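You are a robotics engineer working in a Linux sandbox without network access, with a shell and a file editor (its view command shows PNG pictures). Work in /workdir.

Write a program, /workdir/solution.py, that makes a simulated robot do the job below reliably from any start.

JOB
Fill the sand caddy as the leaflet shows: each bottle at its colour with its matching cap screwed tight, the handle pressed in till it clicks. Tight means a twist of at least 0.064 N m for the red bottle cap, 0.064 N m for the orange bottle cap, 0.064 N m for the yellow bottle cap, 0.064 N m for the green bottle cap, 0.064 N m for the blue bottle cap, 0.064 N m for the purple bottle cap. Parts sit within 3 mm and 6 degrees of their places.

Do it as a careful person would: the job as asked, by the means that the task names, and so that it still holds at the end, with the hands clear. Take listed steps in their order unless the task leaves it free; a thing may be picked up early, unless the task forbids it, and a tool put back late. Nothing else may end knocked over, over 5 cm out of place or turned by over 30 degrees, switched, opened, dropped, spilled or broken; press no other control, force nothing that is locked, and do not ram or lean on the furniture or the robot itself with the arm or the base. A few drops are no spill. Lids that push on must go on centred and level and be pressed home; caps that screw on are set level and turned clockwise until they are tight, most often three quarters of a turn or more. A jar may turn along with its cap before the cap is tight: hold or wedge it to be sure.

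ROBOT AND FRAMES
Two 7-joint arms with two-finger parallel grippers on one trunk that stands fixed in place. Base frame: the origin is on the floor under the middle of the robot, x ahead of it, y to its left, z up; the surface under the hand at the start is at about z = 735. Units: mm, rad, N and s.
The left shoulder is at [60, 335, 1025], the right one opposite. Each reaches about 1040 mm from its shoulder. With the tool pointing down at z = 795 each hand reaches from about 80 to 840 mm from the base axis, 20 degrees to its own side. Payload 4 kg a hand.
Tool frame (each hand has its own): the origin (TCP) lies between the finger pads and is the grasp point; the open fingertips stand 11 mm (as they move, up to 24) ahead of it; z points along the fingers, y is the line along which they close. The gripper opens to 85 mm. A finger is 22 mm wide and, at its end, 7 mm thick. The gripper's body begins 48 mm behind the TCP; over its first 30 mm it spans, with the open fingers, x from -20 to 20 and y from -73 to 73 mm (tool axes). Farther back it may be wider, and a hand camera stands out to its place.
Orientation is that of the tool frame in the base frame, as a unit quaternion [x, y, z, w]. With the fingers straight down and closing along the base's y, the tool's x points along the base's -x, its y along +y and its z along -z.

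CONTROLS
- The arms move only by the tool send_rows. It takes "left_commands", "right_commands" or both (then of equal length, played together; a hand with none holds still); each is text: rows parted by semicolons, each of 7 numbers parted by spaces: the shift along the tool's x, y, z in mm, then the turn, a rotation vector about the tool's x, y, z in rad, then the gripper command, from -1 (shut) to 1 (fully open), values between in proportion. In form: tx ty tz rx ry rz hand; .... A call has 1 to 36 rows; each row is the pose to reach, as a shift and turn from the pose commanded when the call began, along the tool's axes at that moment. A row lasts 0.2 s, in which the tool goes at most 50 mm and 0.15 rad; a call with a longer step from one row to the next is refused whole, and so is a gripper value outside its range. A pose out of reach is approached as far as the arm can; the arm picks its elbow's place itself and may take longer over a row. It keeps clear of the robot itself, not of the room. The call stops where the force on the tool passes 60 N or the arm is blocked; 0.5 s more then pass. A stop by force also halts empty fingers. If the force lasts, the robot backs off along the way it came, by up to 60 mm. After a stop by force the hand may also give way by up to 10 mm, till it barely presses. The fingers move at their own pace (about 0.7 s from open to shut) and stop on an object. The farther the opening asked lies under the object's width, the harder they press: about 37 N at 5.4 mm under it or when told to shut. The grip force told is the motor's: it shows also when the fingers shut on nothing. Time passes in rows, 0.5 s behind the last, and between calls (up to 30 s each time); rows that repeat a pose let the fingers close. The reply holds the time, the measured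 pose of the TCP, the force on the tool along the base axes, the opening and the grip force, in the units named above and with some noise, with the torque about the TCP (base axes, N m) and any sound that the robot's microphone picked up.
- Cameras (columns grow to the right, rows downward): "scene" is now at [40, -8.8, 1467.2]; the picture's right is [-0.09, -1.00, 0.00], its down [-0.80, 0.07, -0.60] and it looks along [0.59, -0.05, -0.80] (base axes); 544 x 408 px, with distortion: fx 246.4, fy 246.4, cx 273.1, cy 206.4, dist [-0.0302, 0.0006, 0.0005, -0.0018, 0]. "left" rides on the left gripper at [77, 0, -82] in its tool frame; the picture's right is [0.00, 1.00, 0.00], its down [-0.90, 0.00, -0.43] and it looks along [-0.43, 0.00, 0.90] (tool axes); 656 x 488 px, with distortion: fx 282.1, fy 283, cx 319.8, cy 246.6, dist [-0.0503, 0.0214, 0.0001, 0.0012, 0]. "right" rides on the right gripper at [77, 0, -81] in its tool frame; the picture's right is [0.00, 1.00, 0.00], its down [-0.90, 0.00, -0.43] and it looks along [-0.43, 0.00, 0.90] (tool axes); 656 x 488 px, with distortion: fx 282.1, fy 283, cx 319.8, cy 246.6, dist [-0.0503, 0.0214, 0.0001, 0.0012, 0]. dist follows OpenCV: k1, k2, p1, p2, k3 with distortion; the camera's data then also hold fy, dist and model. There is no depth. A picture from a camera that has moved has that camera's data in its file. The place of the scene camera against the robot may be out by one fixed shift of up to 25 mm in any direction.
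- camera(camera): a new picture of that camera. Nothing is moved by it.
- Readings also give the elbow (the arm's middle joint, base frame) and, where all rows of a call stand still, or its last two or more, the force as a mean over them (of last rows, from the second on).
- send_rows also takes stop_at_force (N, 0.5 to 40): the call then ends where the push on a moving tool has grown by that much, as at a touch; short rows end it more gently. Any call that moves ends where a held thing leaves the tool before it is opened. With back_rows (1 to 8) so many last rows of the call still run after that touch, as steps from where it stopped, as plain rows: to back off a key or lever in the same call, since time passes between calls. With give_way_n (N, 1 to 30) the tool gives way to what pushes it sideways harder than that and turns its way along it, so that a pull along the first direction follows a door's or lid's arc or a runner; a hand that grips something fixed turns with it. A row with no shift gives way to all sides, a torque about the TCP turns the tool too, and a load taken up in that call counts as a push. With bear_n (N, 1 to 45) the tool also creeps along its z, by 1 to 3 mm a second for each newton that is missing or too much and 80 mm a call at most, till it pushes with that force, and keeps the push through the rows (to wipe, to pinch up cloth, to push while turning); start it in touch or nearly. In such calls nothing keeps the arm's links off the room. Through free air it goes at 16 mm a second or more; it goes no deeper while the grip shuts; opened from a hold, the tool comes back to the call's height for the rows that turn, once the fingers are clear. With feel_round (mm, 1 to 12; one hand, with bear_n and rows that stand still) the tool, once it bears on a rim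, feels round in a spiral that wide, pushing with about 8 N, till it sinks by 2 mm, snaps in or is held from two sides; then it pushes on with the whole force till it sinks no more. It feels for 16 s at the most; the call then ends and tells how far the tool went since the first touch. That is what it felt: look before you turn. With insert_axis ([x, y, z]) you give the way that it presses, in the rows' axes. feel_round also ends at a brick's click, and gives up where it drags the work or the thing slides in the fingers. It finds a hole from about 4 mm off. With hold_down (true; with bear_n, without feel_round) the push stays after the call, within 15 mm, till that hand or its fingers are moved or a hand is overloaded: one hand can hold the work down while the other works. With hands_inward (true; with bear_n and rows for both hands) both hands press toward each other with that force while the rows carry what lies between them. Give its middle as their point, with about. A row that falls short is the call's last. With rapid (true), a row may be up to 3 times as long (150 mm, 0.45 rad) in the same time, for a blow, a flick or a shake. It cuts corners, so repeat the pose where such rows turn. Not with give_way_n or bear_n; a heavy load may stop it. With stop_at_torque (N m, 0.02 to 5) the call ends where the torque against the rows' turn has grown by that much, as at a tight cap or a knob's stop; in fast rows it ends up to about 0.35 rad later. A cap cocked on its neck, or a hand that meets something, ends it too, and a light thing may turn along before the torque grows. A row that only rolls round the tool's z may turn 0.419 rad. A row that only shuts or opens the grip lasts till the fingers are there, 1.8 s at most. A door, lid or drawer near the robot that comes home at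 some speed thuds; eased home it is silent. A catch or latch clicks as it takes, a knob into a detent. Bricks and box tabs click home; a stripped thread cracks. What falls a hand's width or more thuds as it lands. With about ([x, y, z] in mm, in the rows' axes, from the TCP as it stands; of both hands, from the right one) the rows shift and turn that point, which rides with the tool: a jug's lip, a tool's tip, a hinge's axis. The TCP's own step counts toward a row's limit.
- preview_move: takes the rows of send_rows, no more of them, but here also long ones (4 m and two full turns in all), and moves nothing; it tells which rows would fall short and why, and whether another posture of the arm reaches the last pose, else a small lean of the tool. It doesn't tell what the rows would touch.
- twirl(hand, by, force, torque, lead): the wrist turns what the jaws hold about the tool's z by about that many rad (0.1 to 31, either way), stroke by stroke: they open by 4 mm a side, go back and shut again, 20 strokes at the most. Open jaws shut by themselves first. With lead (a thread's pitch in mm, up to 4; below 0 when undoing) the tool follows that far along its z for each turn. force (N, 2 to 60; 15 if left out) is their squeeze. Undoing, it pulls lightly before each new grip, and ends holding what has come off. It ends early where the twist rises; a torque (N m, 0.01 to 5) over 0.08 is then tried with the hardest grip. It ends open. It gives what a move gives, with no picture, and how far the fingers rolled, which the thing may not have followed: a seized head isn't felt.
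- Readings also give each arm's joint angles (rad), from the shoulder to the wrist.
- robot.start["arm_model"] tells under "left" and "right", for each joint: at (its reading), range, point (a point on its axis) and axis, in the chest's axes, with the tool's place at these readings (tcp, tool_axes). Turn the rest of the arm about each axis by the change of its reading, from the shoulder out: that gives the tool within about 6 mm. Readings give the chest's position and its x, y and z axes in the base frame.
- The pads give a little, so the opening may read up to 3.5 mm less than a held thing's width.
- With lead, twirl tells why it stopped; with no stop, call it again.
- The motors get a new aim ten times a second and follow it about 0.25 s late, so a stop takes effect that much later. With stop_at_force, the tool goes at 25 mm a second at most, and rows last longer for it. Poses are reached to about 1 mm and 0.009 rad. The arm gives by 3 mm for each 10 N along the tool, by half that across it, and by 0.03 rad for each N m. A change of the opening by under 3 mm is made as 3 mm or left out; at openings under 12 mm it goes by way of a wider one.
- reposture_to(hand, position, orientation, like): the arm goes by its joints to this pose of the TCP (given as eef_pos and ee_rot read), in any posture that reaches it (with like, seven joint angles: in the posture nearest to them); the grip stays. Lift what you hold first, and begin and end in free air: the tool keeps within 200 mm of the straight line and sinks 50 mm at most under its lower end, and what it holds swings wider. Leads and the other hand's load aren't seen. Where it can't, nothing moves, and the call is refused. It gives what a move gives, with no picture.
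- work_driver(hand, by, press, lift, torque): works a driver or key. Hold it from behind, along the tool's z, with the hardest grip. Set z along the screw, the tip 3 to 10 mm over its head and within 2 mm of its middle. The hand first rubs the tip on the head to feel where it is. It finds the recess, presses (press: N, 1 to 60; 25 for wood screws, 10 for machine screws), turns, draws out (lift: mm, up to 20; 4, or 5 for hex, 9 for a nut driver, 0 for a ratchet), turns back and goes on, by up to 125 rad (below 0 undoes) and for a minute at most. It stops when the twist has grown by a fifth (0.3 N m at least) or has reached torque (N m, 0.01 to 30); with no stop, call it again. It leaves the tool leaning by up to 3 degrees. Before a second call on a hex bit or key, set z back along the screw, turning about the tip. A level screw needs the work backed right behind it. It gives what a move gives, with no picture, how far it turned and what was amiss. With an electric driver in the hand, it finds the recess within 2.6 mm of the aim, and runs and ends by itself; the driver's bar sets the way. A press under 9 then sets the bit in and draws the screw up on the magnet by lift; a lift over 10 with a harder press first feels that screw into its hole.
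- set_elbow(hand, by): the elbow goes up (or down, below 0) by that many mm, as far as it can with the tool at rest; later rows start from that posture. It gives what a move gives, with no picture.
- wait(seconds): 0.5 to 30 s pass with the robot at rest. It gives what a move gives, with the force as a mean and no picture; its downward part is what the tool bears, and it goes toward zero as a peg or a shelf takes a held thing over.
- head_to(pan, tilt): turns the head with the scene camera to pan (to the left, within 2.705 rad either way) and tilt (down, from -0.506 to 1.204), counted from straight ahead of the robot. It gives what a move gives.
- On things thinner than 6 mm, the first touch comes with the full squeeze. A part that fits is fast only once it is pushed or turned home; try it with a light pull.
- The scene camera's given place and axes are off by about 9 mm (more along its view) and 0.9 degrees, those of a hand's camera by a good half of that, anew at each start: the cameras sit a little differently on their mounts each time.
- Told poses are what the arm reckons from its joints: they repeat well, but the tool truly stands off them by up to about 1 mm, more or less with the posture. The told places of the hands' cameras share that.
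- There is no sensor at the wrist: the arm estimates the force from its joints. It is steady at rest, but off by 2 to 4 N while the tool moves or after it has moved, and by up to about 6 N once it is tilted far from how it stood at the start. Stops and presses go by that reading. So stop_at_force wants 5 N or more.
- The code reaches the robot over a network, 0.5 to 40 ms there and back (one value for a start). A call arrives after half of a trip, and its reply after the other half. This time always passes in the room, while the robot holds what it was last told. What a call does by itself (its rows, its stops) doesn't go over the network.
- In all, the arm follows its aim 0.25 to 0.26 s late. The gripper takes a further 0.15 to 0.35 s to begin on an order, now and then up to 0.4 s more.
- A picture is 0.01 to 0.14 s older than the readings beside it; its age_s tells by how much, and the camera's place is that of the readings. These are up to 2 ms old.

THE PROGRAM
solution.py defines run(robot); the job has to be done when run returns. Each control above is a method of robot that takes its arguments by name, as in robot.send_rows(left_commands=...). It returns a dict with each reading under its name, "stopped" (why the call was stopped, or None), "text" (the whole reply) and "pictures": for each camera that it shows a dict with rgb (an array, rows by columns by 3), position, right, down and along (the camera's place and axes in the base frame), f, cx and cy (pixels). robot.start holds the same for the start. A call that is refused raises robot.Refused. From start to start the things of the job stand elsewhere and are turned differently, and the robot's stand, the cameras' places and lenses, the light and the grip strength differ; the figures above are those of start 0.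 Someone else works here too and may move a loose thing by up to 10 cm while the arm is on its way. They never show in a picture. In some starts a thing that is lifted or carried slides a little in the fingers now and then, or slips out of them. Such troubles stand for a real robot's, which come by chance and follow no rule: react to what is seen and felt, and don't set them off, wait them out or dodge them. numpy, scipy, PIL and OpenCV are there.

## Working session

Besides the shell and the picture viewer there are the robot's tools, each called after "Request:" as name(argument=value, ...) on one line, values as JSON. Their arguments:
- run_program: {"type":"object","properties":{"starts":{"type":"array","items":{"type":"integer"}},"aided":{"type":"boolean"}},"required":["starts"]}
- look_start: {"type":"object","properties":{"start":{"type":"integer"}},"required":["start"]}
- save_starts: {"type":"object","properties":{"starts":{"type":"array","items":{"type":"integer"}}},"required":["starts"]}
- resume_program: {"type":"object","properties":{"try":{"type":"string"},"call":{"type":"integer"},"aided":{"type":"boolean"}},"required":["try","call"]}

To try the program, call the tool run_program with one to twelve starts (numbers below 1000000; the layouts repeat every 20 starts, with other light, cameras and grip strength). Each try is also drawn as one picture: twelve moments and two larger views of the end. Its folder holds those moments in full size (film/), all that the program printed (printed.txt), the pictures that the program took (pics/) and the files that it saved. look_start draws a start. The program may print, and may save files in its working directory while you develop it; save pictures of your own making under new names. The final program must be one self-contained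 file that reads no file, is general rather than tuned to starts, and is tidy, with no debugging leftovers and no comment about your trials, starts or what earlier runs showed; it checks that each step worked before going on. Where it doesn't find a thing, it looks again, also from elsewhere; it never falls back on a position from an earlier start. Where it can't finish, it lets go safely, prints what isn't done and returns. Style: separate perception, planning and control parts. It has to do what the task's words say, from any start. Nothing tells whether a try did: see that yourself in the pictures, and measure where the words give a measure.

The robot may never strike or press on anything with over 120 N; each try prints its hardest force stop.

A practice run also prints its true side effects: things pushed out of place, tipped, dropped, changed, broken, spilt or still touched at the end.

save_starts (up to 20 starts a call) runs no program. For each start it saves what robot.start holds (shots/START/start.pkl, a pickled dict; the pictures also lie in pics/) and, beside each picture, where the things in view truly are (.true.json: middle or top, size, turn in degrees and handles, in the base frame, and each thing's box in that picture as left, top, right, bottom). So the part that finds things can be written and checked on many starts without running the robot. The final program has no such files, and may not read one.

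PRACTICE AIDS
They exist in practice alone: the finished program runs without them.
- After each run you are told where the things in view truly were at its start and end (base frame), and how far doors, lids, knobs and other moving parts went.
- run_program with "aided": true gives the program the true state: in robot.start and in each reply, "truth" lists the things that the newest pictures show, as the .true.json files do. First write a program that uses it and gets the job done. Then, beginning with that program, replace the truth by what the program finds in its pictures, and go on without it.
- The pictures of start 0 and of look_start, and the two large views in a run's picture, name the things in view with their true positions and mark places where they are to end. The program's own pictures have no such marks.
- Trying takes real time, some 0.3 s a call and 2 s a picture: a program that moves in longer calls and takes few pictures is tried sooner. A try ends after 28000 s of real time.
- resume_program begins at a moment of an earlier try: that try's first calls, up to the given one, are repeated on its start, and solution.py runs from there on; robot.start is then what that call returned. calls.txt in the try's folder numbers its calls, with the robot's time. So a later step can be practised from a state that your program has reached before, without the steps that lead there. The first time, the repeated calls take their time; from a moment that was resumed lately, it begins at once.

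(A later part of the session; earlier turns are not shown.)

```bash
cd /workdir; cat src/c_view.py src/d_find.py
```

```text
# ======================================================================
# Perception
# ======================================================================

class Camera:
    """A hand camera: where it sits on the tool, and the gains that take out its colour cast."""

    def __init__(self):
        axes = np.array([[0, 1, 0], [-0.9023, 0, -0.4310], [-0.4310, 0, 0.9023]]).T
        self.nominal = pose((77, 0, -81.5), Rotation.from_matrix(axes).as_matrix())
        self.mount = self.nominal.copy()
        self.gains = np.ones(3, np.float32)

    def balance(self, views):
        """Take the brightest of the pale surfaces for neutral."""
        pixels = np.vstack([view.rgb[:280:4, ::4].reshape(-1, 3) for view in views]).astype(np.float32)
        pixels = pixels[(pixels.max(1) < 250) & (pixels.min(1) > 40)]
        self.gains = np.ones(3, np.float32)
        for paleness in (0.35, 0.2, 0.12):
            even = pixels * self.gains
            pale = pixels[np.ptp(even, axis=1) < paleness * even.max(1)]
            if len(pale) < 200:
                break
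            white = np.median(pale[pale.sum(1) >= np.percentile(pale.sum(1), 75)], axis=0)
            self.gains = (white.mean() / white).astype(np.float32)
        for view in views:
            view.image = None


class View:
    """One picture of a hand camera, with the pose and the opening of that hand."""

    def __init__(self, picture, camera, position, opening):
        self.rgb = picture["rgb"]
        self.camera = camera
        self.opening = opening
        self.lens = [picture[key] for key in ("f", "fy", "cx", "cy")] + list(picture["dist"])
        axes = Rotation.from_matrix(np.array([picture[key] for key in ("right", "down", "along")]).T)
        self.tool = pose(position, axes.as_matrix() @ camera.nominal[:3, :3].T)
        self.image = None
        self.free = None

    @property
    def frame(self):
        return self.tool @ self.camera.mount

    @property
    def eye(self):
        return self.frame[:3, 3]

    def project(self, points):
        """Pixel places of points; those behind or far beside the camera land off the picture."""
        fx, fy, cx, cy, k1, k2, p1, p2, k3 = self.lens
        frame = self.frame
        local = (points - frame[:3, 3]) @ frame[:3, :3]
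        depth = np.maximum(local[..., 2], 1.0)
        x, y = np.clip(local[..., 0] / depth, -1.6, 1.6), np.clip(local[..., 1] / depth, -1.6, 1.6)
        r2 = x * x + y * y
        stretch = 1 + r2 * (k1 + r2 * (k2 + r2 * k3))
        return np.stack([fx * (x * stretch + 2 * p1 * x * y + p2 * (r2 + 2 * x * x)) + cx,
                         fy * (y * stretch + 2 * p2 * x * y + p1 * (r2 + 2 * y * y)) + cy], -1)

    def smooth(self):
        """The picture with its cast and exposure evened out, and lightly smoothed."""
        if self.image is None:
            level = np.percentile(self.rgb[:280:4, ::4].max(2), 60)
            even = self.rgb * (self.camera.gains * np.float32(150 / max(level, 20)))
            self.image = cv2.GaussianBlur(even, (0, 0), 0.8)
        return self.image

    def open_area(self):
        """1 where the picture isn't taken up by the camera's own hand."""
        if self.free is None:
            self.free = np.zeros(self.rgb.shape[:2], np.uint8)
            self.free[2:-2, 2:-2] = 1
            for part in finger_parts(self.opening):
                spots = self.project(apply(self.tool, part)).round().astype(np.int32)
                cv2.fillConvexPoly(self.free, cv2.convexHull(spots), 0)
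            self.free = cv2.erode(self.free, np.ones((5, 5), np.uint8))
        return self.free

    def shows(self, points, screens=()):
        """Which points lie in the picture with nothing of the screens before them."""
        shown = sample(self.open_area(), self.project(points)[None], cv2.INTER_NEAREST)[0] > 0
        eye, middle = self.eye, points.mean(0)
        spread = np.linalg.norm(points - middle, axis=1).max()
        for shape, frame in screens:
            if segment_distance(apply(frame, shape.centre), eye, middle) < shape.radius + spread and shown.any():
                back = inverse(frame)
                nearer = points[shown] + 1.5 * unit(eye - points[shown])
                shown[shown] = ~shape.hides(apply(back, eye), apply(back, nearer), 0.5)
        return shown


def sample(image, spots, method=cv2.INTER_LINEAR):
    return cv2.remap(image, spots.astype(np.float32), None, method, borderMode=cv2.BORDER_CONSTANT)


def segment_distance(point, a, b):
    share = np.clip((point - a) @ (b - a) / max((b - a) @ (b - a), 1e-9), 0, 1)
    return np.linalg.norm(a + share * (b - a) - point)


class EdgeMatch:
    """A shape's edge points in one view, each paired with the likeliest picture edge within reach (mm)."""

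    def __init__(self, view, shape, frame, reach, screens=()):
        points, directions, lengths = shape.outline(apply(inverse(frame), view.eye))
        points, directions = apply(frame, points), directions @ frame[:3, :3].T
        shown = view.shows(points, screens) if len(points) else np.zeros(0, bool)
        self.points, directions, lengths = points[shown], directions[shown], lengths[shown]
        self.slopes = np.zeros((0, 3))
        self.misses = self.weights = self.contrast = self.spans = self.scales = np.zeros(0)
        if not shown.any():
            return
        spots = view.project(self.points)
        slopes = np.stack([view.project(self.points + 0.1 * axis) - spots for axis in (X, Y, Z)], -1) / 0.1
        tangents = np.einsum("nij,nj->ni", slopes, directions)
        self.spans = np.linalg.norm(tangents, axis=1) * lengths
        tangents = unit(tangents)
        normals = tangents[:, ::-1] * (-1, 1)
        self.slopes = np.einsum("ni,nij->nj", normals, slopes)
        self.scales = np.maximum(reach * np.linalg.norm(self.slopes, axis=1), 1.6)
        extent = min(np.ceil(self.scales.max()) + 1.5, 24)
        offsets = np.arange(-extent, extent + 0.1, 0.5)
        across = spots[:, None] + offsets[:, None] * normals[:, None]
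        strips = [sample(view.smooth(), across + side * tangents[:, None], cv2.INTER_CUBIC) for side in (-1.5, 0, 1.5)]
        profile = sum(strips) / 3
        level = 0.5 + profile[:, 1:-1].max(2) / 300
        steep = np.linalg.norm(profile[:, 2:] - profile[:, :-2], axis=2)
        askew = np.linalg.norm(strips[2] - strips[0], axis=2)[:, 1:-1] / 3
        clean = np.maximum(steep - askew, 0) / level
        clean *= sample(view.open_area(), across[:, 1:-1], cv2.INTER_NEAREST)
        peaks = (steep[:, 1:-1] >= steep[:, 2:]) & (steep[:, 1:-1] > steep[:, :-2])
        nearness = np.maximum(1 - (offsets[2:-2] / self.scales[:, None]) ** 2, 0)
        merit = peaks * np.sqrt(clean[:, 1:-1]) * nearness
        rows, best = np.arange(len(spots)), merit.argmax(1) + 1
        before, at, after = steep[rows, best - 1], steep[rows, best], steep[rows, best + 1]
        self.misses = offsets[best + 1] + np.clip(0.25 * (before - after) / np.minimum(before - 2 * at + after, -1e-6), -0.5, 0.5)
        self.contrast = np.where(merit.max(1) > 0, np.clip((clean[rows, best] - 1.0) / 5.0, 0, 1), 0)
        self.weights = self.contrast * np.minimum(self.spans, 8) / 8

    def motion(self, basis):
        """How each point's place across its edge changes with a shift along and a turn about the axes of basis."""
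        turning = np.cross(self.points - basis[:3, 3], self.slopes)
        return np.c_[self.slopes @ basis[:3, :3], turning @ basis[:3, :3]]

    def support(self):
        """The length of outline that lies on picture edges, and all of its length, in pixels."""
        tolerance = 0.9 + 0.4 * np.linalg.norm(self.slopes, axis=1)
        return (self.spans * self.contrast * np.exp(-(self.misses / tolerance) ** 2)).sum(), self.spans.sum()


def robust_step(slopes, matches, pull, spread):
    """The least-squares step that brings points on their edges, held back by a prior of the given spread."""
    misses, weights, scales = (np.concatenate([getattr(match, name) for match in matches])
                               for name in ("misses", "weights", "scales"))
    step = np.zeros(slopes.shape[1])
    for tolerance in (0.8, 0.5, 0.35):
        weight = weights / (1 + ((misses - slopes @ step) / (tolerance * scales)) ** 2) ** 2
        step = np.linalg.solve((slopes.T * weight) @ slopes + np.diag(spread ** -2.0),
                               (slopes.T * weight) @ misses - pull / spread ** 2)
    return step


def twist(step):
    return pose(step[:3], rot(step[3:6]))


def fit(shape, frame, views, spread, screens=(), reaches=(4, 2.5, 1.5, 1, 1), basis=None):
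    """Move a shape till its edges lie on those in the views.

    spread tells how free it is to shift along and turn about the axes of basis, by default
    the base's axes at the shape's middle.
    """
    basis = pose(apply(frame, shape.centre)) if basis is None else basis
    spread = np.maximum(np.array(spread, float), 1e-5)
    total = np.zeros(6)
    for reach in reaches:
        current = basis @ twist(total) @ inverse(basis) @ frame
        matches = [EdgeMatch(view, shape, current, reach, screens) for view in views]
        moved = basis @ shift(*total[:3])
        total += robust_step(np.vstack([match.motion(moved) for match in matches]), matches, total, spread)
    return basis @ twist(total) @ inverse(basis) @ frame


def calibrate(camera, views, shape, frames):
    """Find a camera's mount from views of one shape, whose pose in each was found with the mount as it was."""
    level = (20, 20, 12, 0.03, 0.03, 0.1)
    frames = [fit(shape, frame, [view], level, reaches=(6, 4, 3, 2, 1.5, 1)) for view, frame in zip(views, frames)]
    seen = [inverse(view.frame) @ frame for view, frame in zip(views, frames)]
    marks = shape.corners - shape.centre

    def unpack(values):
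        return camera.nominal @ twist(values[:6]), pose(values[6:9], rot(Z * values[9]))

    def errors(values):
        mount, frame = unpack(values)
        gaps = [apply(view.tool @ mount @ relative, marks) - apply(frame, marks) for view, relative in zip(views, seen)]
        prior = np.r_[values[:3] / 8, values[3:6] / 0.012, (values[8] - TABLE_Z) / 2]
        return np.r_[np.ravel(gaps), prior]

    first = np.r_[np.zeros(6), frames[0][:3, 3], heading(frames[0])]
    camera.mount, frame = unpack(least_squares(errors, first, loss="cauchy", x_scale=[1] * 3 + [0.01] * 3 + [1] * 3 + [0.01]).x)
    for view in views:
        view.free = None
    return frame


# Hue, its tolerance (degrees), and the ranges of saturation and brightness, in an evened-out picture.
PALETTE = {"red": (359, 13, (0.38, 1), (50, 255)), "orange": (20, 7, (0.6, 1), (60, 255)),
           "yellow": (46, 9, (0.45, 1), (60, 255)), "green": (130, 25, (0.28, 1), (40, 255)),
           "blue": (220, 16, (0.25, 1), (40, 255)), "purple": (272, 22, (0.25, 1), (40, 255)),
           "pink": (340, 11, (0.3, 0.7), (60, 255)), "teal": (172, 16, (0.27, 1), (30, 150)),
           "wood": (33, 10, (0.27, 0.58), (50, 255)), "white": (0, 1e4, (0, 0.13), (65, 255)),
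           "black": (0, 1e4, (0, 0.4), (0, 65))}
# Sand shows through glossy walls mixed with mirrored wood, so it is told by its direction from wood's chroma.
WOOD_CHROMA = (0.17, -0.3)
SAND_TINTS = {"red": 0.17, "orange": -0.63, "yellow": -1.42, "green": -2.7, "blue": 2.1, "purple": 1.22}


@functools.lru_cache(None)
def colour_table(colour):
    hue, tolerance, (dull, vivid), (dark, bright) = PALETTE[colour]
    level = np.arange(256)
    table = [np.exp(-(wrap(level * 360 / 256 - hue, 360) / tolerance) ** 4),
             np.clip(1 + np.minimum(level / 255 - dull, vivid - level / 255) / 0.1, 0, 1),
             np.clip(1 + np.minimum(level - dark, bright - level) / 20, 0, 1)]
    return np.array(table, np.float32).T.reshape(1, 256, 3).copy()


def to_hsv(image):
    dimmed = image * (255 / np.maximum(image.max(-1, keepdims=True), 255))
    return cv2.cvtColor(dimmed.clip(0, 255).astype(np.uint8), cv2.COLOR_RGB2HSV_FULL)


def likeness(hsv, colour):
    """How well each pixel fits the named colour, from 0 to 1."""
    if colour == "sand":
        return np.max([likeness(hsv, sand) for sand in POCKETS], axis=0)
    factors = cv2.LUT(hsv, colour_table(colour))
    return factors[..., 0] * factors[..., 1] * factors[..., 2]


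def seen_paint(view, frame, paint, screens):
    """The colours that a view shows at painted points, and how squarely it sees each."""
    points = apply(frame, paint[:, :3])
    facing = (unit(view.eye - points) * (paint[:, 3:] @ frame[:3, :3].T)).sum(1)
    shown = facing > 0.2
    if shown.any():
        shown[shown] = view.shows(points[shown], screens)
    if not shown.any():
        return np.zeros((0, 3), np.float32), np.zeros(0)
    return sample(view.smooth(), view.project(points[shown])[None])[0], facing[shown]


def evidence(shape, frame, views, screens=()):
    """How well the views bear out a pose, by edges and by colours (0 to 1 each), and how much outline they show (pixels)."""
    found, length = np.sum([EdgeMatch(view, shape, frame, 1.2, screens).support() for view in views], axis=0)
    fitting, count = 0.5, 1.0
    for view, (colour, paint) in itertools.product(views, shape.paint.items()):
        colours, weights = seen_paint(view, frame, paint[::1 + len(paint) // 80], [(shape, frame), *screens])
        if len(weights):
            weights = weights ** 2 * (1 + len(paint) // 80)
            fitting += likeness(to_hsv(colours[None]), colour)[0] @ weights
            count += weights.sum()
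    return found / (length + 20), fitting / count, length


def sand_votes(frame, views, screens=()):
    """For each colour, how much the walls of a bottle at this pose speak for it."""
    wall = np.array([(16.2, y, z, 1, 0, 0) for y in (-11, -5, 0, 5, 11) for z in range(22, 50, 5)], float)
    tints, weights = [np.zeros((0, 2))], [np.zeros(0)]
    for view, quarter in itertools.product(views, range(4)):
        colours, facing = seen_paint(view, frame @ turn(Z, quarter * np.pi / 2), wall, screens)
        colours = np.maximum(colours, 5)
        pale = (colours.min(1) > 95) & (np.ptp(colours, axis=1) < 0.2 * colours.max(1))
        tints.append(np.log(colours[:, ::2] / colours[:, 1:2]) - WOOD_CHROMA)
        weights.append(facing ** 3 * ~pale)
    tints, weights = np.vstack(tints), np.concatenate(weights)
    angles, strength = np.arctan2(tints[:, 1], tints[:, 0]), np.clip(np.linalg.norm(tints, axis=1) / 0.35, 0, 1) ** 2
    return {colour: (weights * strength) @ np.exp(-(wrap(angles - tint) / 0.45) ** 2) / (weights.sum() + 1)
            for colour, tint in SAND_TINTS.items()}


class Sweep:
    """Views laid onto level planes over a patch of the table, where shapes are looked for as seen from above."""

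    def __init__(self, views, middle, half, step=2.0):
        self.views, self.step = views, step
        self.grid = np.stack(np.meshgrid(*[np.arange(m - h, m + h, step) for m, h in zip(middle, half)]), -1)
        self.layers, self.tints = {}, {}

    def layer(self, level):
        """At one height: how edges run, as the mean over the views of a doubled angle's cosine and sine, and the views' colours."""
        if level not in self.layers:
            points = np.dstack([self.grid, np.full(self.grid.shape[:2], 4.0 * level)]).astype(np.float32)
            edges, count, pictures = np.zeros((*points.shape[:2], 2), np.float32), 0, []
            for view in self.views:
                spots = view.project(points)
                image = sample(view.smooth(), spots)
                shown = cv2.erode(sample(view.open_area(), spots, cv2.INTER_NEAREST), np.ones((3, 3), np.uint8))
                dx, dy = (cv2.Sobel(image, -1, *order, scale=1 / 8) for order in ((1, 0), (0, 1)))
                xx, yy, xy = (np.einsum("ijk,ijk->ij", a, b) for a, b in ((dx, dx), (dy, dy), (dx, dy)))
                edges += np.dstack([xx - yy, 2 * xy]) * (shown / (xx + yy + 60))[..., None]
                count = count + shown
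                pictures.append((to_hsv(image), shown))
            share = 1 / np.maximum(count, min(2.5, len(self.views))).astype(np.float32)
            self.layers[level] = cv2.split(cv2.GaussianBlur(edges * share[..., None], (0, 0), 0.7)), pictures, share
        return self.layers[level]

    def tint(self, level, colour):
        if (level, colour) not in self.tints:
            _, pictures, share = self.layer(level)
            self.tints[level, colour] = share * sum(likeness(hsv, colour) * shown for hsv, shown in pictures)
        return self.tints[level, colour]

    def response(self, points, layers, weights):
        """The weighted sum of layers, each read at a point's offset from every place of the grid."""
        rows, columns = self.grid.shape[:2]
        total = np.zeros((rows, columns), np.float32)
        for (x, y), layer, weight in zip(np.rint(points[:, :2] / self.step).astype(int).tolist(), layers, weights):
            if abs(x) < columns and abs(y) < rows and abs(weight) > 1e-3:
                part = total[max(0, -y):rows - max(0, y), max(0, -x):columns - max(0, x)]
                part += np.float32(weight) * layer[max(0, y):rows + min(0, y), max(0, x):columns + min(0, x)]
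        return total

    def search(self, shape, rest, period, count):
        """The best-fitting poses of a shape that rests as given and looks the same after a turn by period."""
        rest = shift(*-apply(rest, shape.centre)[:2]) @ rest
        points, directions, lengths = shape.outline(apply(inverse(rest), (0, 0, 4000)))
        points, directions = apply(rest, points), directions @ rest[:3, :3].T
        flat = np.flatnonzero((np.abs(directions[:, 2]) < 0.7) & (points[:, 2] > TABLE_Z - 1))
        flat = flat[np.argsort(np.arange(len(flat)) * 0.618 % 1)[:60]]
        points, lengths = points[flat], lengths[flat] / lengths[flat].sum()
        doubled = 2 * np.arctan2(directions[flat, 0], -directions[flat, 1])
        edges = [self.layer(round(z / 4))[0] for z in points[:, 2]]
        painted = [(colour, apply(rest, spot[:3]), (0.4 + rest[2, :3] @ spot[3:]) ** 2)
                   for colour, paint in shape.paint.items() for spot in paint if rest[2, :3] @ spot[3:] > -0.2]
        shares = np.cumsum([share for _, _, share in painted])
        painted = [painted[i] for i in np.searchsorted(shares, (np.arange(32) + 0.5) / 32 * shares[-1])]
        spots = np.array([spot for _, spot, _ in painted])
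        tints = [self.tint(round(spot[2] / 4), colour) for colour, spot, _ in painted]
        best, best_yaw = np.full(self.grid.shape[:2], -1.0), np.zeros(self.grid.shape[:2])
        span = np.linalg.norm(points[:, :2], axis=1).max()
        for yaw in np.linspace(0, period, max(1, int(period * span / (2.2 * self.step))), endpoint=False):
            turned = turn(Z, yaw)
            lined = sum(self.response(apply(turned, points), [edge[k] for edge in edges], lengths * wave(doubled + 2 * yaw))
                        for k, wave in enumerate((np.cos, np.sin)))
            score = (0.2 + np.maximum(lined, 0)) * (0.15 + self.response(apply(turned, spots), tints, [1 / 32] * 32))
            best_yaw[score > best] = yaw
            best = np.maximum(best, score)
        peaks = np.argwhere(best >= cv2.dilate(best, np.ones((7, 7), np.uint8)))
        peaks = sorted(map(tuple, peaks), key=lambda peak: -best[peak])[:count]
        return [(best[peak], shift(*self.grid[peak]) @ turn(Z, best_yaw[peak]) @ rest) for peak in peaks]


LEVEL = (10, 10, 0, 0, 0, 0.1)
LOOSE = (8, 8, 5, 0.15, 0.15, 0.2)


def proposals(sweep, shape, rests, floors, others, tries, spread):
    """Likely poses of a shape in a sweep, each fitted to the views and rated, the best first."""
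    peaks = [peak for floor in floors for rotation, period in rests
             for peak in sweep.search(shape, shift(z=floor) @ shape.resting(rotation), period, 10 + tries)]
    peaks = sorted((peak for peak in peaks if overlap(shape, peak[1], others) < 0.4), key=lambda peak: -peak[0])
    rated, sure = [], []
    for score, frame in peaks:
        if len(rated) == tries or score < 0.3 * peaks[0][0]:
            break
        if overlap(shape, frame, sure) < 0.3:
            frame = fit(shape, frame, sweep.views, spread, others, sweep.step * np.array([2.4, 1.8, 1.3, 0.9, 0.6, 0.5]))
            edges, colours, _ = evidence(shape, frame, sweep.views, others)
            rated.append((edges * colours * (overlap(shape, frame, others) < 0.33), frame))
            if rated[-1][0] > 0.56:
                sure.append((shape, frame))
    return sorted(rated, key=lambda entry: -entry[0])
```

```bash
cd /workdir; cat src/e_scene.py src/f_kin.py src/h_arm.py
```

```text
class Scene:
    """Where all things are, as far as the pictures have shown."""

    def __init__(self):
        shape = bottle_shape()
        self.bottles = [Bottle(colour, shape) for colour in POCKETS]
        self.caps = [Cap(bottle) for bottle in self.bottles]
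        self.tools = [stick("brush", brush_shape(), 24, 86, 62, 6.8), stick("spoon", spoon_shape(), 2, 52, 76, 6), funnel()]
        self.handle = handle()
        self.parts = self.bottles + self.caps + self.tools + [self.handle]
        self.caddy = Thing("caddy", caddy_shape(), any_heading(np.eye(4)))
        self.leaflet = Thing("leaflet", leaflet_shape(), [(turn(Z, -1), 2)])
        self.parts_board = Thing("parts board", parts_board_shape(), any_heading(np.eye(4)))
        self.bottle_board = Thing("bottle board", bottle_board_shape(), [(np.eye(4), np.pi)])
        self.fixtures = [self.leaflet, self.parts_board, self.bottle_board]
        self.carried = None

    def others(self, *but):
        """Shapes and poses of all things that are known, but for these and the one in a hand."""
        return [(thing.shape, thing.frame) for thing in [self.caddy] + self.fixtures + self.parts
                if thing.frame is not None and thing not in but and thing is not self.carried]

    def contents(self):
        return [part for part in self.parts if part.placed]

    def move_caddy(self, frame):
        if self.caddy.frame is not None:
            for part in self.contents():
                part.frame = frame @ inverse(self.caddy.frame) @ part.frame
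        self.caddy.frame = frame

    def rate(self, thing, frame, views, screens=()):
        edges, colours, length = evidence(thing.shape, frame, views, self.others(thing) + list(screens))
        return edges * colours, length

    def find_large(self, thing, views, screens=()):
        """Look for the caddy or a fixture all over the table; tells whether it was found."""
        others = self.others(thing, *self.contents()) + list(screens)
        rated = proposals(Sweep(views, (640, 0), (400, 520), 5.0), thing.shape, thing.rests, [TABLE_Z], others, 4, LEVEL)
        if not rated or rated[0][0] < (0.4 if thing is self.caddy else 0.33):
            return False
        frame = fit(thing.shape, rated[0][1], views, LEVEL, others)
        if thing is self.caddy:
            self.move_caddy(frame)
        else:
            thing.frame = frame
        return True

    def refit_fixtures(self, views):
        for thing in self.fixtures:
            if thing.frame is not None:
                thing.frame = fit(thing.shape, thing.frame, views, (1, 1, 0, 0, 0, 0.01), self.others(thing))

    def track_caddy(self, view, screens=()):
        """Follow the caddy in a close view; tells whether it is still about where it was."""
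        for reaches in ((3, 2, 1.2, 0.8), (14, 10, 7, 5, 3, 2, 1.2, 0.8)):
            before = self.caddy.frame
            self.move_caddy(fit(self.caddy.shape, before, [view], LEVEL, self.others(self.caddy) + list(screens), reaches))
            if evidence(self.caddy.shape, self.caddy.frame, [view], self.others(self.caddy) + list(screens))[0] > 0.55:
                return True
            self.move_caddy(before)
        return False

    def settle(self, thing, frame, views, spread):
        """Fit a thing that is nearly plumb as plumb."""
        if tilt(frame) < 0.07 and thing not in self.tools[:2]:
            middle = shift(*apply(frame, thing.shape.centre))
            frame = middle @ pose(rotation=swing(frame[:3, 2], Z * np.sign(frame[2, 2]))) @ inverse(middle) @ frame
            spread = (*spread[:3], 0, 0, spread[5])
        return fit(thing.shape, frame, views, spread, self.others(thing), (2.5, 1.5, 1, 0.8))

    def track(self, thing, views):
        """Follow a part in new views. It counts as lost if they show its place without it; tells whether it was seen."""
        spread = (3, 3, 0.4, 0.01, 0.01, 0.1) if len(views) == 1 else (3, 3, 2, 0.05, 0.05, 0.1)
        frame = fit(thing.shape, thing.frame, views, spread, self.others(thing), (5, 3.5))
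        frame = self.settle(thing, frame, views, spread)
        rating, length = self.rate(thing, frame, views)
        if length < 60:
            return False
        if rating < 0.3:
            thing.frame = None
            return False
        thing.move_to(frame)
        return True

    def update(self, views, spot, wanted, floors):
        """Check the loose parts that the views show, and look around a spot for those of the wanted that are lost.

        Returns places that merit a closer look.
        """
        for part in self.parts:
            if part.frame is not None and not part.placed and np.abs(part.frame[:2, 3] - spot[:2]).max() < 130:
                self.track(part, views)
        sweep, hints = Sweep(views, spot[:2], (200, 190)), []
        lost = [part for part in wanted if part.frame is None]
        for part in lost:
            if not isinstance(part, Bottle):
                rated = proposals(sweep, part.shape, part.rests, floors, self.others(), 4 if isinstance(part, Cap) else 8, LOOSE)
                if rated and rated[0][0] > 0.45:
                    part.move_to(self.settle(part, rated[0][1], views, LOOSE))
                elif rated and rated[0][0] > 0.2:
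                    hints.append((part, apply(rated[0][1], part.shape.centre)))
        bottles = [part for part in lost if isinstance(part, Bottle)]
        if bottles:
            shape, free = bottles[0].shape, list(bottles)
            for rating, frame in proposals(sweep, shape, bottles[0].rests, floors, self.others(), 8 + 2 * len(free), LOOSE):
                if free and rating > 0.2 and overlap(shape, frame, self.others()) < 0.2:
                    if rating > 0.36:
                        free[-1].frame = self.settle(free[-1], frame, views, LOOSE)
                        free.pop().votes = None
                    else:
                        hints.append((free[-1], apply(frame, shape.centre)))
            self.name_bottles(views)
        return hints

    def name_bottles(self, views):
        """Share out the loose bottles that are known among the colours still to be placed."""
        loose = [bottle for bottle in self.bottles if not bottle.placed and bottle is not self.carried]
        seen = [(bottle.frame, bottle.votes or sand_votes(bottle.frame, views, self.others(bottle)))
                for bottle in loose if bottle.frame is not None]
        table = np.array([[votes[bottle.colour] for bottle in loose] for _, votes in seen]).reshape(-1, len(loose))
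        for bottle in loose:
            bottle.frame = bottle.votes = None
        for row, column in zip(*linear_sum_assignment(table, maximize=True)):
            loose[column].frame, loose[column].votes = seen[row]

    def in_hand(self, thing, held, view, screens=()):
        """The pose in the tool's frame of a held thing, which may have slid or turned between the pads."""
        screens = self.others(thing) + list(screens)
        pinch = view.tool @ shift(z=12)

        def attempt(frame, spread, reaches):
            frame = fit(thing.shape, frame, [view], spread, screens, reaches, pinch)
            edges, colours, _ = evidence(thing.shape, frame, [view], screens)
            return edges * (0.5 + colours), frame

        rating, frame = attempt(view.tool @ held, (1.5, 0.7, 0.7, 0.008, 0.02, 0.008), (2.5, 1.5, 1, 0.7))
        down = unit(-view.tool[2, :3] * (1, 0, 1))
        slid = [attempt(pinch @ shift(*down * slide) @ turn(Y, angle) @ inverse(pinch) @ view.tool @ held,
                        (4, 0.7, 4, 0.008, 0.15, 0.008), (4, 3, 2, 1.3, 1, 0.7))
                for slide, angle in ((0, 0), (5, 0), (11, 0), (2, 0.15), (2, -0.15), (2, 0.35), (2, -0.35))]
        better, other = max(slid, key=lambda entry: entry[0])
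        if better > 1.12 * rating:
            rating, frame = better, other
        return inverse(view.tool) @ frame, rating


# ======================================================================
# Planning
# ======================================================================

class Kinematics:
    """One arm's joints, from the model that the robot gives at the start."""

    def __init__(self, start, side):
        model = start["arm_model"][side]
        chest = pose(start["chest position"], np.array(start["chest axes"]).T)
        self.zero = np.array(model["at"])
        self.limits = np.array(model["range"]).T
        self.points = apply(chest, model["point"])
        self.axes = unit(np.array(model["axis"]) @ chest[:3, :3].T)
        self.tool = chest @ pose(model["tcp"], Rotation.from_matrix(np.array(model["tool_axes"]).T).as_matrix())
        self.shoulder = self.points[1]
        self.reach = sum(np.linalg.norm(self.points[a] - self.points[a + 2]) for a in (1, 3))
        self.hand_length = np.linalg.norm(self.tool[:3, 3] - self.points[5])

    def forward(self, joints):
        """The tool's pose, and each joint's place and axis."""
        frame, points, axes = np.eye(4), [], []
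        for point, axis, angle in zip(self.points, self.axes, joints - self.zero):
            points.append(frame[:3, :3] @ point + frame[:3, 3])
            axes.append(frame[:3, :3] @ axis)
            rotation = rot(axis * angle)
            frame = frame @ pose(point - rotation @ point, rotation)
        return frame @ self.tool, np.array(points), np.array(axes)

    def wrist(self, tool):
        return tool[:3, 3] - self.hand_length * tool[:3, 2]

    def slack(self, tool):
        """How much farther the arm could stretch at this pose."""
        return self.reach - np.linalg.norm(self.wrist(tool) - self.shoulder)

    def solve(self, tool):
        """Joint angles with the elbow up for a pose, or None where it is out of comfortable reach."""
        if self.slack(tool) < 6:
            return None
        way = self.wrist(tool) - self.shoulder
        joints = np.array([0.0, 0.7, 0.0, 1.2, 0.0, 1.2, 0.0])
        seen = self.forward(joints)[1][5] - self.shoulder
        joints[0] = self.axes[0, 2] * wrap(np.arctan2(way[1], way[0]) - np.arctan2(seen[1], seen[0]))
        reached, _, axes = self.forward(joints)
        joints[6] = rotvec(tool @ inverse(reached)) @ axes[6]
        free = [0, 1, 3, 4, 5, 6]
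        for _ in range(40):
            reached, points, axes = self.forward(joints)
            error = np.r_[(tool[:3, 3] - reached[:3, 3]) / 300, cv2.Rodrigues(tool[:3, :3] @ reached[:3, :3].T)[0][:, 0]]
            if np.abs(error).max() < 1e-3:
                joints = wrap(joints)
                margin = np.array([0.1, 0.1, 0.1, 0.1, 0.3, 0.1, 0.3])
                inside = (joints > self.limits[0] + margin) & (joints < self.limits[1] - margin)
                return joints if inside.all() else None
            jacobian = np.c_[np.cross(axes, reached[:3, 3] - points) / 300, axes][free].T
            step = np.linalg.solve(jacobian.T @ jacobian + 1e-4 * np.eye(6), jacobian.T @ error)
            joints[free] += step * min(1.0, 0.5 / np.abs(step).max())
        return None


# ======================================================================
# Control
# ======================================================================

class Setback(Exception):
    """A step did not go as planned; it can be tried again."""


class Arm:
    """One arm with its gripper and camera. aim is the pose last commanded; hold is its hold on the part it carries."""

    def __init__(self, robot, side):
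        self.robot, self.side = robot, side
        self.sign = 1 if side == "left" else -1
        self.kinematics = Kinematics(robot.start, side)
        self.camera = Camera()
        self.reading = robot.start
        self.aim = self.measured()
        self.opening = 85.0
        self.part = self.hold = None

    def read(self, name):
        return self.reading[f"{self.side}_{name}"]

    def measured(self):
        return pose(self.read("eef_pos"), Rotation.from_quat(self.read("ee_rot")).as_matrix())

    def load(self, tool):
        return [(self.part.shape, tool @ inverse(self.hold.tool))] if self.part else []

    def body(self, tool):
        """Shapes and poses of the hand and of what it carries, with the tool at this pose."""
        return [(hand_shape(2 * round(max(self.opening, self.read("width")) / 2)), tool)] + self.load(tool)

    def grips(self, width):
        return max(2.0, width - 4.5) < self.read("width") < width + 6

    def look(self):
        picture = self.robot.camera(camera=self.side)["pictures"][self.side]
        return View(picture, self.camera, self.read("eef_pos"), self.read("width"))

    def send(self, path, **options):
        """Go through poses, one a row; returns why the arm stopped short, or None."""
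        for first in range(0, len(path), 18):
            poses = path[first:first + 18]
            steps = [inverse(self.aim) @ tool for tool in poses]
            rows = ";".join(" ".join(f"{value:.4f}" for value in (*step[:3, 3], *rotvec(step), self.opening / 42.5 - 1))
                            for step in steps)
            self.reading = self.robot.send_rows(**{f"{self.side}_commands": rows}, **options)
            short = np.linalg.norm(self.measured()[:3, 3] - poses[-1][:3, 3]) > 4
            self.aim = blend(poses[-1], self.measured(), 1.0 if self.reading["stopped"] or short or options.get("bear_n") else 0.5)
            if self.part and not self.grips(self.hold.width):
                raise Setback(f"the {self.part.name} left the {self.side} hand")
            if self.reading["stopped"]:
                return self.reading["stopped"]
        return None

    def go(self, path):
        """Follow a path through free air, in rows as long as they may be."""
        rows, last = [], self.aim
        dense = [step for a, b in zip([self.aim] + path, path) for step in straight(a, b, 12, 0.04)]
        for tool, following in zip(dense, dense[1:]):
            step = inverse(last) @ following
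            if np.linalg.norm(step[:3, 3]) > 42 or np.linalg.norm(rotvec(step)) > 0.125:
                rows.append(tool)
                last = tool
        stopped = self.send(rows + dense[-1:])
        if stopped or np.linalg.norm(self.measured()[:3, 3] - path[-1][:3, 3]) > 4:
            raise Setback(f"the {self.side} arm did not get there: {stopped or 'it fell short'}")

    def feel(self, target, force, step=5.0):
        """Go straight to a pose, but only as far as a touch; returns how many mm it stayed short."""
        self.send(straight(self.aim, target, step, 0.03), stop_at_force=force)
        return float(np.linalg.norm(self.measured()[:3, 3] - target[:3, 3]))

    def grip(self, opening):
        self.opening = opening
        self.send([self.aim])

    def release(self, opening):
        self.part = self.hold = None
        self.grip(opening)

    def straighten(self):
        """Bring the elbow back up, where moving by rows has let it wander."""
        joints = self.kinematics.solve(self.aim)
        if joints is not None and np.abs(joints - self.read("joint angles")).max() > 0.6:
            self.reading = self.robot.reposture_to(hand=self.side, position=self.aim[:3, 3].tolist(), like=joints.tolist(),
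                                                   orientation=Rotation.from_matrix(self.aim[:3, :3]).as_quat().tolist())
            self.aim = self.measured()

    def twirl(self, angle, **options):
        """Turn what is between the jaws; returns how far the fingers rolled, and whether the twist ended it."""
        self.reading = self.robot.twirl(hand=self.side, by=angle, **options)
        self.aim, self.opening = self.measured(), self.read("width")
        return abs(self.reading["fingers rolled"]), "twist" in (self.reading["stopped"] or "")
```

```bash
cd /workdir; cat src/g_plan.py
```

```text
class Obstacles:
    """Shapes that a moving shape has to keep clear of, above a floor."""

    def __init__(self, items, floor=TABLE_Z):
        self.floor = floor
        self.solids = [(solid, inverse(frame)) for shape, frame in items for solid in shape.solids]
        corners = [apply(frame, solid.corners) for shape, frame in items for solid in shape.solids]
        self.low = np.array([points.min(0) for points in corners]).reshape(-1, 3)
        self.high = np.array([points.max(0) for points in corners]).reshape(-1, 3)

    def gap(self, shape, frame, limit=16.0):
        """The least distance to them, up to limit; below zero where the shape cuts into one."""
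        points = apply(frame, shape.hull)
        gap = min(limit, points[:, 2].min() - self.floor)
        close = (self.low < points.max(0) + limit).all(1) & (self.high > points.min(0) - limit).all(1)
        x, y, z = points.T.copy()
        for index in np.flatnonzero(close):
            low, high = self.low[index] - limit, self.high[index] + limit
            near = (z < high[2]) & (z > low[2]) & (x > low[0]) & (x < high[0]) & (y > low[1]) & (y < high[1])
            if near.any():
                solid, back = self.solids[index]
                gap = min(gap, solid.distance(apply(back, points[near])).min())
        return gap


STANDOFF = 65.0
MAX_LEAN = 0.9
CADDY_REACH = 685.0

# Where a hand grips or lets go, how far it is open there, and how poor a choice that is.
Stance = collections.namedtuple("Stance", "cost arm tool opening")
# A thing changing hands: its pose in the room, and how the second hand takes it.
Relay = collections.namedtuple("Relay", "cost frame stance hold")


def plumb_tool(position, bearing):
    """The tool pointing down, with its camera toward the bearing."""
    return pose(position, rot(Z * bearing) @ np.diag([1.0, -1.0, -1.0]))


def lean_of(tool):
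    return angle_between(tool[:3, 2], -Z)


def straight(start, end, step, twist_step=0.13):
    """Poses from start (left out) to end, no farther apart than the steps."""
    count = max(np.linalg.norm(end[:3, 3] - start[:3, 3]) / step, np.linalg.norm(rotvec(inverse(start) @ end)) / twist_step)
    count = max(1, int(np.ceil(count)))
    return [blend(start, end, k / count) for k in range(1, count + 1)]


def cheapest(options, evaluate):
    """The best outcome among options that begin with a lower bound of their cost; None if none works out."""
    best = None
    for option in sorted(options, key=lambda option: option[0]):
        if best is not None and option[0] >= best[0]:
            break
        outcome = evaluate(*option)
        if outcome is not None and (best is None or outcome[0] < best[0]):
            best = outcome
    return best


class Planner:
    """Chooses grips, places, viewpoints and routes for the scene as it is known."""

    def __init__(self, scene, arms):
        self.scene, self.arms = scene, arms
        self.flank = Shape([Solid(block((-400, 400), (-150, 150), (0, 130)), spacing=100)])

    def partner(self, arm):
        return self.arms[arm is self.arms[0]]

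    def flanks(self):
        """The room beside the boards, where other things stand that are not looked at."""
        boards = ((self.scene.bottle_board, 85), (self.scene.parts_board, 100))
        return [(self.flank, shift(board.frame[0, 3], board.frame[1, 3] + np.sign(board.frame[1, 3]) * (half + 230), TABLE_Z))
                for board, half in boards if board.frame is not None]

    def stance(self, cost, arm, tool, width, obstacles):
        """How a hand best opens round a width at this pose, coming along its axis and leaving upward; None if it can't."""
        joints = arm.kinematics.solve(tool)
        ends = (tool @ shift(z=-STANDOFF), shift(z=35) @ tool)
        if joints is None or min(map(arm.kinematics.slack, ends)) < 8:
            return None
        shut = hand_shape(round(width))
        if obstacles.gap(shut, tool) < 0.8:
            return None
        rising = min(obstacles.gap(shut, shift(z=height) @ tool) for height in (9, 22, 40))
        options = []
        for play in (9, 6, 3.5):
            opening = 2 * round(max(width / 2 + play, 8))
            hand = hand_shape(opening)
            gap = min(rising, *(obstacles.gap(hand, tool @ shift(z=-back)) for back in (8, 20, 40, STANDOFF)))
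            if min(gap, obstacles.gap(hand, tool)) > 0.8:
                options.append((0.8 * max(0, 1 - gap / 10) ** 2 + 0.04 * (9 - play), opening))
            if gap > 9:
                break
        if not options:
            return None
        tightness, opening = min(options)
        cost += tightness + 0.04 * abs(joints[6]) + 0.01 * max(0, 45 - arm.kinematics.slack(tool))
        cost += min(1.5, -0.03 * Obstacles(self.flanks(), 0).gap(hand_shape(opening), tool, 0))
        return Stance(cost, arm, tool, opening)

    def placing(self, arm, part, hold):
        """The best stance for setting a part, so held, in its place."""
        limit = 0.12 if isinstance(part, Cap) else MAX_LEAN
        tools = [self.scene.caddy.frame @ part.goal @ twin @ hold.tool for twin in part.twins]
        if lean_of(tools[0]) > limit:
            return None
        obstacles = Obstacles(self.scene.others(part))
        return cheapest([(1.2 * lean_of(tool) + 0.04 * self.awkwardness(arm, tool), tool) for tool in tools],
                        lambda cost, tool: self.stance(cost, arm, tool, hold.width, obstacles))

    @staticmethod
    def awkwardness(arm, tool):
        """How far the camera is turned from pointing away from the shoulder."""
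        return angle_between(tool[:3, 0] * (1, 1, 0), (tool[:3, 3] - arm.kinematics.shoulder) * (1, 1, 0))

    def relay(self, giver, part, hold):
        """The best way for the other hand to take a part over, from straight above its top."""
        taker, options = self.partner(giver), []
        for second in part.holds:
            if lean_of(second.tool) < 0.25 and angle_between(hold.tool[:3, 2], second.tool[:3, 2]) > 0.7:
                options += [(second.cost + lean_of(second.tool), second._replace(tool=twin @ second.tool))
                            for twin in part.twins[::max(1, len(part.twins) // 4)]]

        def evaluate(cost, second):
            opening = 2 * round(second.width / 2 + 8)
            gap = min(Obstacles([(hand_shape(round(still.width)), still.tool)], -np.inf).gap(
                hand_shape(2 * round(moving.width / 2 + 8)), moving.tool @ shift(z=-back))
                for still, moving in ((hold, second), (second, hold)) for back in (0, 12, 30))
            placing = self.placing(taker, part, second) if gap > 3 else None
            frame = self.meeting(giver, part, hold, second) if placing else None
            if frame is None:
                return None
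            cost += placing.cost + 0.05 * max(0, 10 - gap)
            return Relay(cost, frame, Stance(0, taker, frame @ second.tool, opening), second)

        return cheapest(options, evaluate)

    def meeting(self, giver, part, first, second):
        """A pose for a part, low over the table's front, at which both hands can have these holds on it."""
        a, b = first.tool[:3, 2], second.tool[:3, 2]
        across = unit(a - b)
        middle = unit(a + b) if np.linalg.norm(a + b) > 0.2 else unit(np.cross(across, first.tool[:3, 1]))
        local = np.array([across, middle, np.cross(across, middle)])
        obstacles = Obstacles(self.scene.others(part))
        hands = ((giver, first), (self.partner(giver), second))
        for z, x, roll, yaw in itertools.product((810, 860, 920, 980), (420, 360, 480), (0, -0.5, 0.5, 3.14), (0, 0.4, -0.4)):
            world = rot(Z * yaw) @ rot(Y * roll) @ np.array([-giver.sign * Y, -Z, giver.sign * X]).T
            frame = pose((x, 0, z), world @ local) @ shift(*-part.shape.centre)
            if all(lean_of(frame @ hold.tool) < 1.65 and obstacles.gap(hand_shape(60), tool) > 15 and
                   arm.kinematics.solve(tool) is not None
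                   for arm, hold in hands for tool in (frame @ hold.tool, frame @ hold.tool @ shift(z=-STANDOFF))):
                if obstacles.gap(part.shape, frame) > 15:
                    return frame
        return None

    def picking(self, part):
        """The best stance and hold for taking a part up, counting what it then takes to set it in place."""
        obstacles, options, onward = Obstacles(self.scene.others(part)), [], {}
        for arm, (index, hold), twin in itertools.product(self.arms, enumerate(part.holds), part.twins):
            tool = part.frame @ twin @ hold.tool
            if lean_of(tool) < MAX_LEAN and arm.kinematics.slack(tool) > 10:
                cost = hold.cost + 1.2 * lean_of(tool) + 0.04 * self.awkwardness(arm, tool) + 0.2 * (arm.sign * tool[1, 3] < 0)
                options.append((cost + min(1.2 * lean_of(hold.tool), 1.0), cost, arm, index, tool))

        def evaluate(_, cost, arm, index, tool):
            hold = part.holds[index]
            stance = self.stance(cost, arm, tool, hold.width, obstacles)
            if stance is None:
                return None
            if (arm, index) not in onward:
                onward[arm, index] = self.carrying_on(arm, part, hold)[0]
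            return stance.cost + onward[arm, index], stance, hold

        best = cheapest(options, evaluate)
        return best and best[1:]

    def carrying_on(self, arm, part, hold):
        """What to do with a held part, and at what cost: set it in (a Stance), hand it over (a Relay) or lay it down (None)."""
        options = [(5.0, None)]
        placing = self.placing(arm, part, hold)
        if placing:
            options.append((placing.cost, placing))
        if not placing or placing.cost > 1.0:
            relay = self.relay(arm, part, hold)
            if relay:
                options.append((1.0 + relay.cost, relay))
        return min(options, key=lambda option: option[0])

    def laying_down(self, arm, part, hold):
        """A stance for laying a held part on a free spot in front, the way it lay before."""
        rotation = min((rest for rest, _ in part.rests), key=lambda rest: abs(rest[2, 2] - part.frame[2, 2]))
        twin = max(part.twins, key=lambda twin: (rotation @ twin)[2, :3] @ part.frame[2, :3])
        rest = part.shape.resting(rotation @ twin)
        rest = shift(*-apply(rest, part.shape.centre)[:2], TABLE_Z) @ rest
        obstacles, room = Obstacles(self.scene.others(part)), Obstacles(self.scene.others(part), 0)
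        frames = [shift(x, y) @ turn(Z, k * np.pi / 4) @ rest
                  for x in range(340, 600, 40) for y in range(-280, 281, 40) for k in range(8)]
        return cheapest([(np.hypot(frame[0, 3] - 420, frame[1, 3] - 80 * arm.sign) / 500 +
                          0.1 * self.awkwardness(arm, frame @ hold.tool), frame) for frame in frames],
                        lambda cost, frame: None if room.gap(part.shape, frame, 45) < 40 else
                        self.stance(cost, arm, shift(z=1) @ frame @ hold.tool, hold.width, obstacles))

    def caddy_in_reach(self, frame, margin=0.0):
        places = apply(frame, [(x, y, 0) for x, y in POCKETS.values()])
        return all(np.linalg.norm((places - arm.kinematics.shoulder)[:, :2], axis=1).max() < CADDY_REACH - margin
                   for arm in self.arms)

    def sliding(self):
        """How to draw the caddy into both arms' reach: a stance, the width gripped and the caddy's new pose."""
        caddy, contents = self.scene.caddy, self.scene.contents()
        around = Obstacles(self.scene.others(caddy, *contents), 0)
        leeway = min(4.0, around.gap(caddy.shape, caddy.frame) - 0.5)
        seated = [part for part in contents if isinstance(part, Bottle)]
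        grips = [(part.frame @ twin @ part.holds[3].tool, 34) for part in seated for twin in part.twins]
        grips += [(caddy.frame @ shift(x, y) @ plumb_tool((0, 0, CADDY_TOP + 12), bearing), 30.4)
                  for x in (-33, 33) for y in (-52, 52) for bearing in (np.pi / 2, -np.pi / 2)
                  if not any(abs(part.goal[0, 3] - x) < 40 and part.goal[1, 3] == y for part in seated)]
        hindrances = Obstacles(self.scene.others(caddy, *seated))

        def evaluate(cost, goal):
            way = straight(caddy.frame, goal, 12, 0.1)
            if around.gap(caddy.shape, goal) < 12 or any(around.gap(caddy.shape, frame) < leeway for frame in way):
                return None
            for arm, (tool, width) in sorted(itertools.product(self.arms, grips), key=lambda pair: self.awkwardness(
                    pair[0], pair[1][0]) - pair[0].kinematics.slack(pair[1][0]) / 40):
                carried = [frame @ inverse(caddy.frame) @ tool for frame in [caddy.frame] + way]
                if all(arm.kinematics.solve(step) is not None for step in (shift(z=STANDOFF) @ tool, carried[-1])):
                    if all(hindrances.gap(hand_shape(42), step) > 5 for step in carried):
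                        return cost, Stance(0, arm, tool, width + 11.6), width, goal
            return None

        goals = [shift(x, y) @ caddy.frame @ turn(Z, angle)
                 for x in range(0, -340, -20) for y in range(-200, 201, 20) for angle in (0, 0.3, -0.3)]
        best = cheapest([(np.linalg.norm((goal - caddy.frame)[:2] * (200, 200, 0, 1)), goal) for goal in goals
                         if goal[0, 3] > 400 and self.caddy_in_reach(goal, 12)], evaluate)
        return best and best[1:]

    def viewpoint(self, arm, spot, radius, eye):
        """A tool pose that has the camera at eye, or as near as it can get, with a disc round the spot well in view."""
        obstacles = Obstacles(self.scene.others() + self.flanks())
        disc = np.vstack([spot, spot + ring(radius, count=8), spot + ring(radius / 2, count=4)])
        inward = unit((arm.kinematics.shoulder - eye) * (1, 1, 0))
        options = []
        for retreat, lean, bearing in itertools.product((0, 40, 80, 130, 200), (0, 0.25, 0.5), np.arange(12) * np.pi / 6):
            for toward in (inward, unit((eye - spot) * (1, 1, 0)))[:2 if lean else 1]:
                tool = pose(rotation=rot(np.cross(Z, toward) * lean)) @ plumb_tool((0, 0, 0), bearing)
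                tool[:3, 3] = eye + retreat * inward - tool[:3, :3] @ arm.camera.mount[:3, 3]
                if arm.kinematics.slack(tool) > 20:
                    x, y, z = apply(inverse(tool @ arm.camera.mount), disc).T
                    seen = (np.abs(x) < z) & (y > -0.8 * z) & ((y < 0.18 * z) | ((np.abs(x) < 0.3 * z) & (y < 0.5 * z)))
                    swivel = np.linalg.norm(rotvec(inverse(arm.aim) @ tool))
                    options.append((retreat / 300 + 0.3 * lean + 0.03 * swivel - seen.mean() - 0.3 * seen[0], tool))
        best = cheapest(options, lambda cost, tool: (cost, tool) if arm.kinematics.solve(tool) is not None and
                        all(obstacles.gap(shape, frame, 25) > 22 for shape, frame in arm.body(tool)) else None)

    @staticmethod
    def rising(arm, tool, height):
        """Poses from this one up to a height, drawn in toward the shoulder where the arm's reach ends."""
        path = [tool]
        while path[-1][2, 3] < height - 1:
            higher = shift(z=min(20, height - path[-1][2, 3])) @ path[-1]
            inward = unit((arm.kinematics.shoulder - higher[:3, 3]) * (1, 1, 0))
            path.append(shift(*inward * 1.2 * np.clip(12 - arm.kinematics.slack(higher), 0, 15)) @ higher)
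        return path

    def route(self, arm, target):
        """The lowest free way for a hand and its load to a pose: up, across by its joints, and down. None if there is none."""
        partner = self.partner(arm)
        known = self.scene.others() + partner.body(partner.aim)

        def gap(tool):
            return min(obstacles.gap(shape, frame) for shape, frame in arm.body(tool))

        for obstacles in (Obstacles(known + self.flanks()), Obstacles(known)):
            margins = [min(6, gap(tool) - 1.5) for tool in (arm.aim, target)]
            for height in (0, 850, 885, 920, 960, 1000, 1050, 1100):
                up, down = self.rising(arm, arm.aim, height), self.rising(arm, target, height)
                first, last = arm.kinematics.solve(up[-1]), arm.kinematics.solve(down[-1])
                if first is None or last is None:
                    continue
                count = int(np.abs(last - first).max() / 0.03 + np.linalg.norm(up[-1] - down[-1]) / 15) + 2
                across = [arm.kinematics.forward(joints)[0] for joints in np.linspace(first, last, count)]
                if all(gap(tool) > margin for leg, margin in ((across[::2], 12), (up, margins[0]), (down, margins[1]))
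                       for tool in leg):
                    return up, across, down[::-1]
        return None
```

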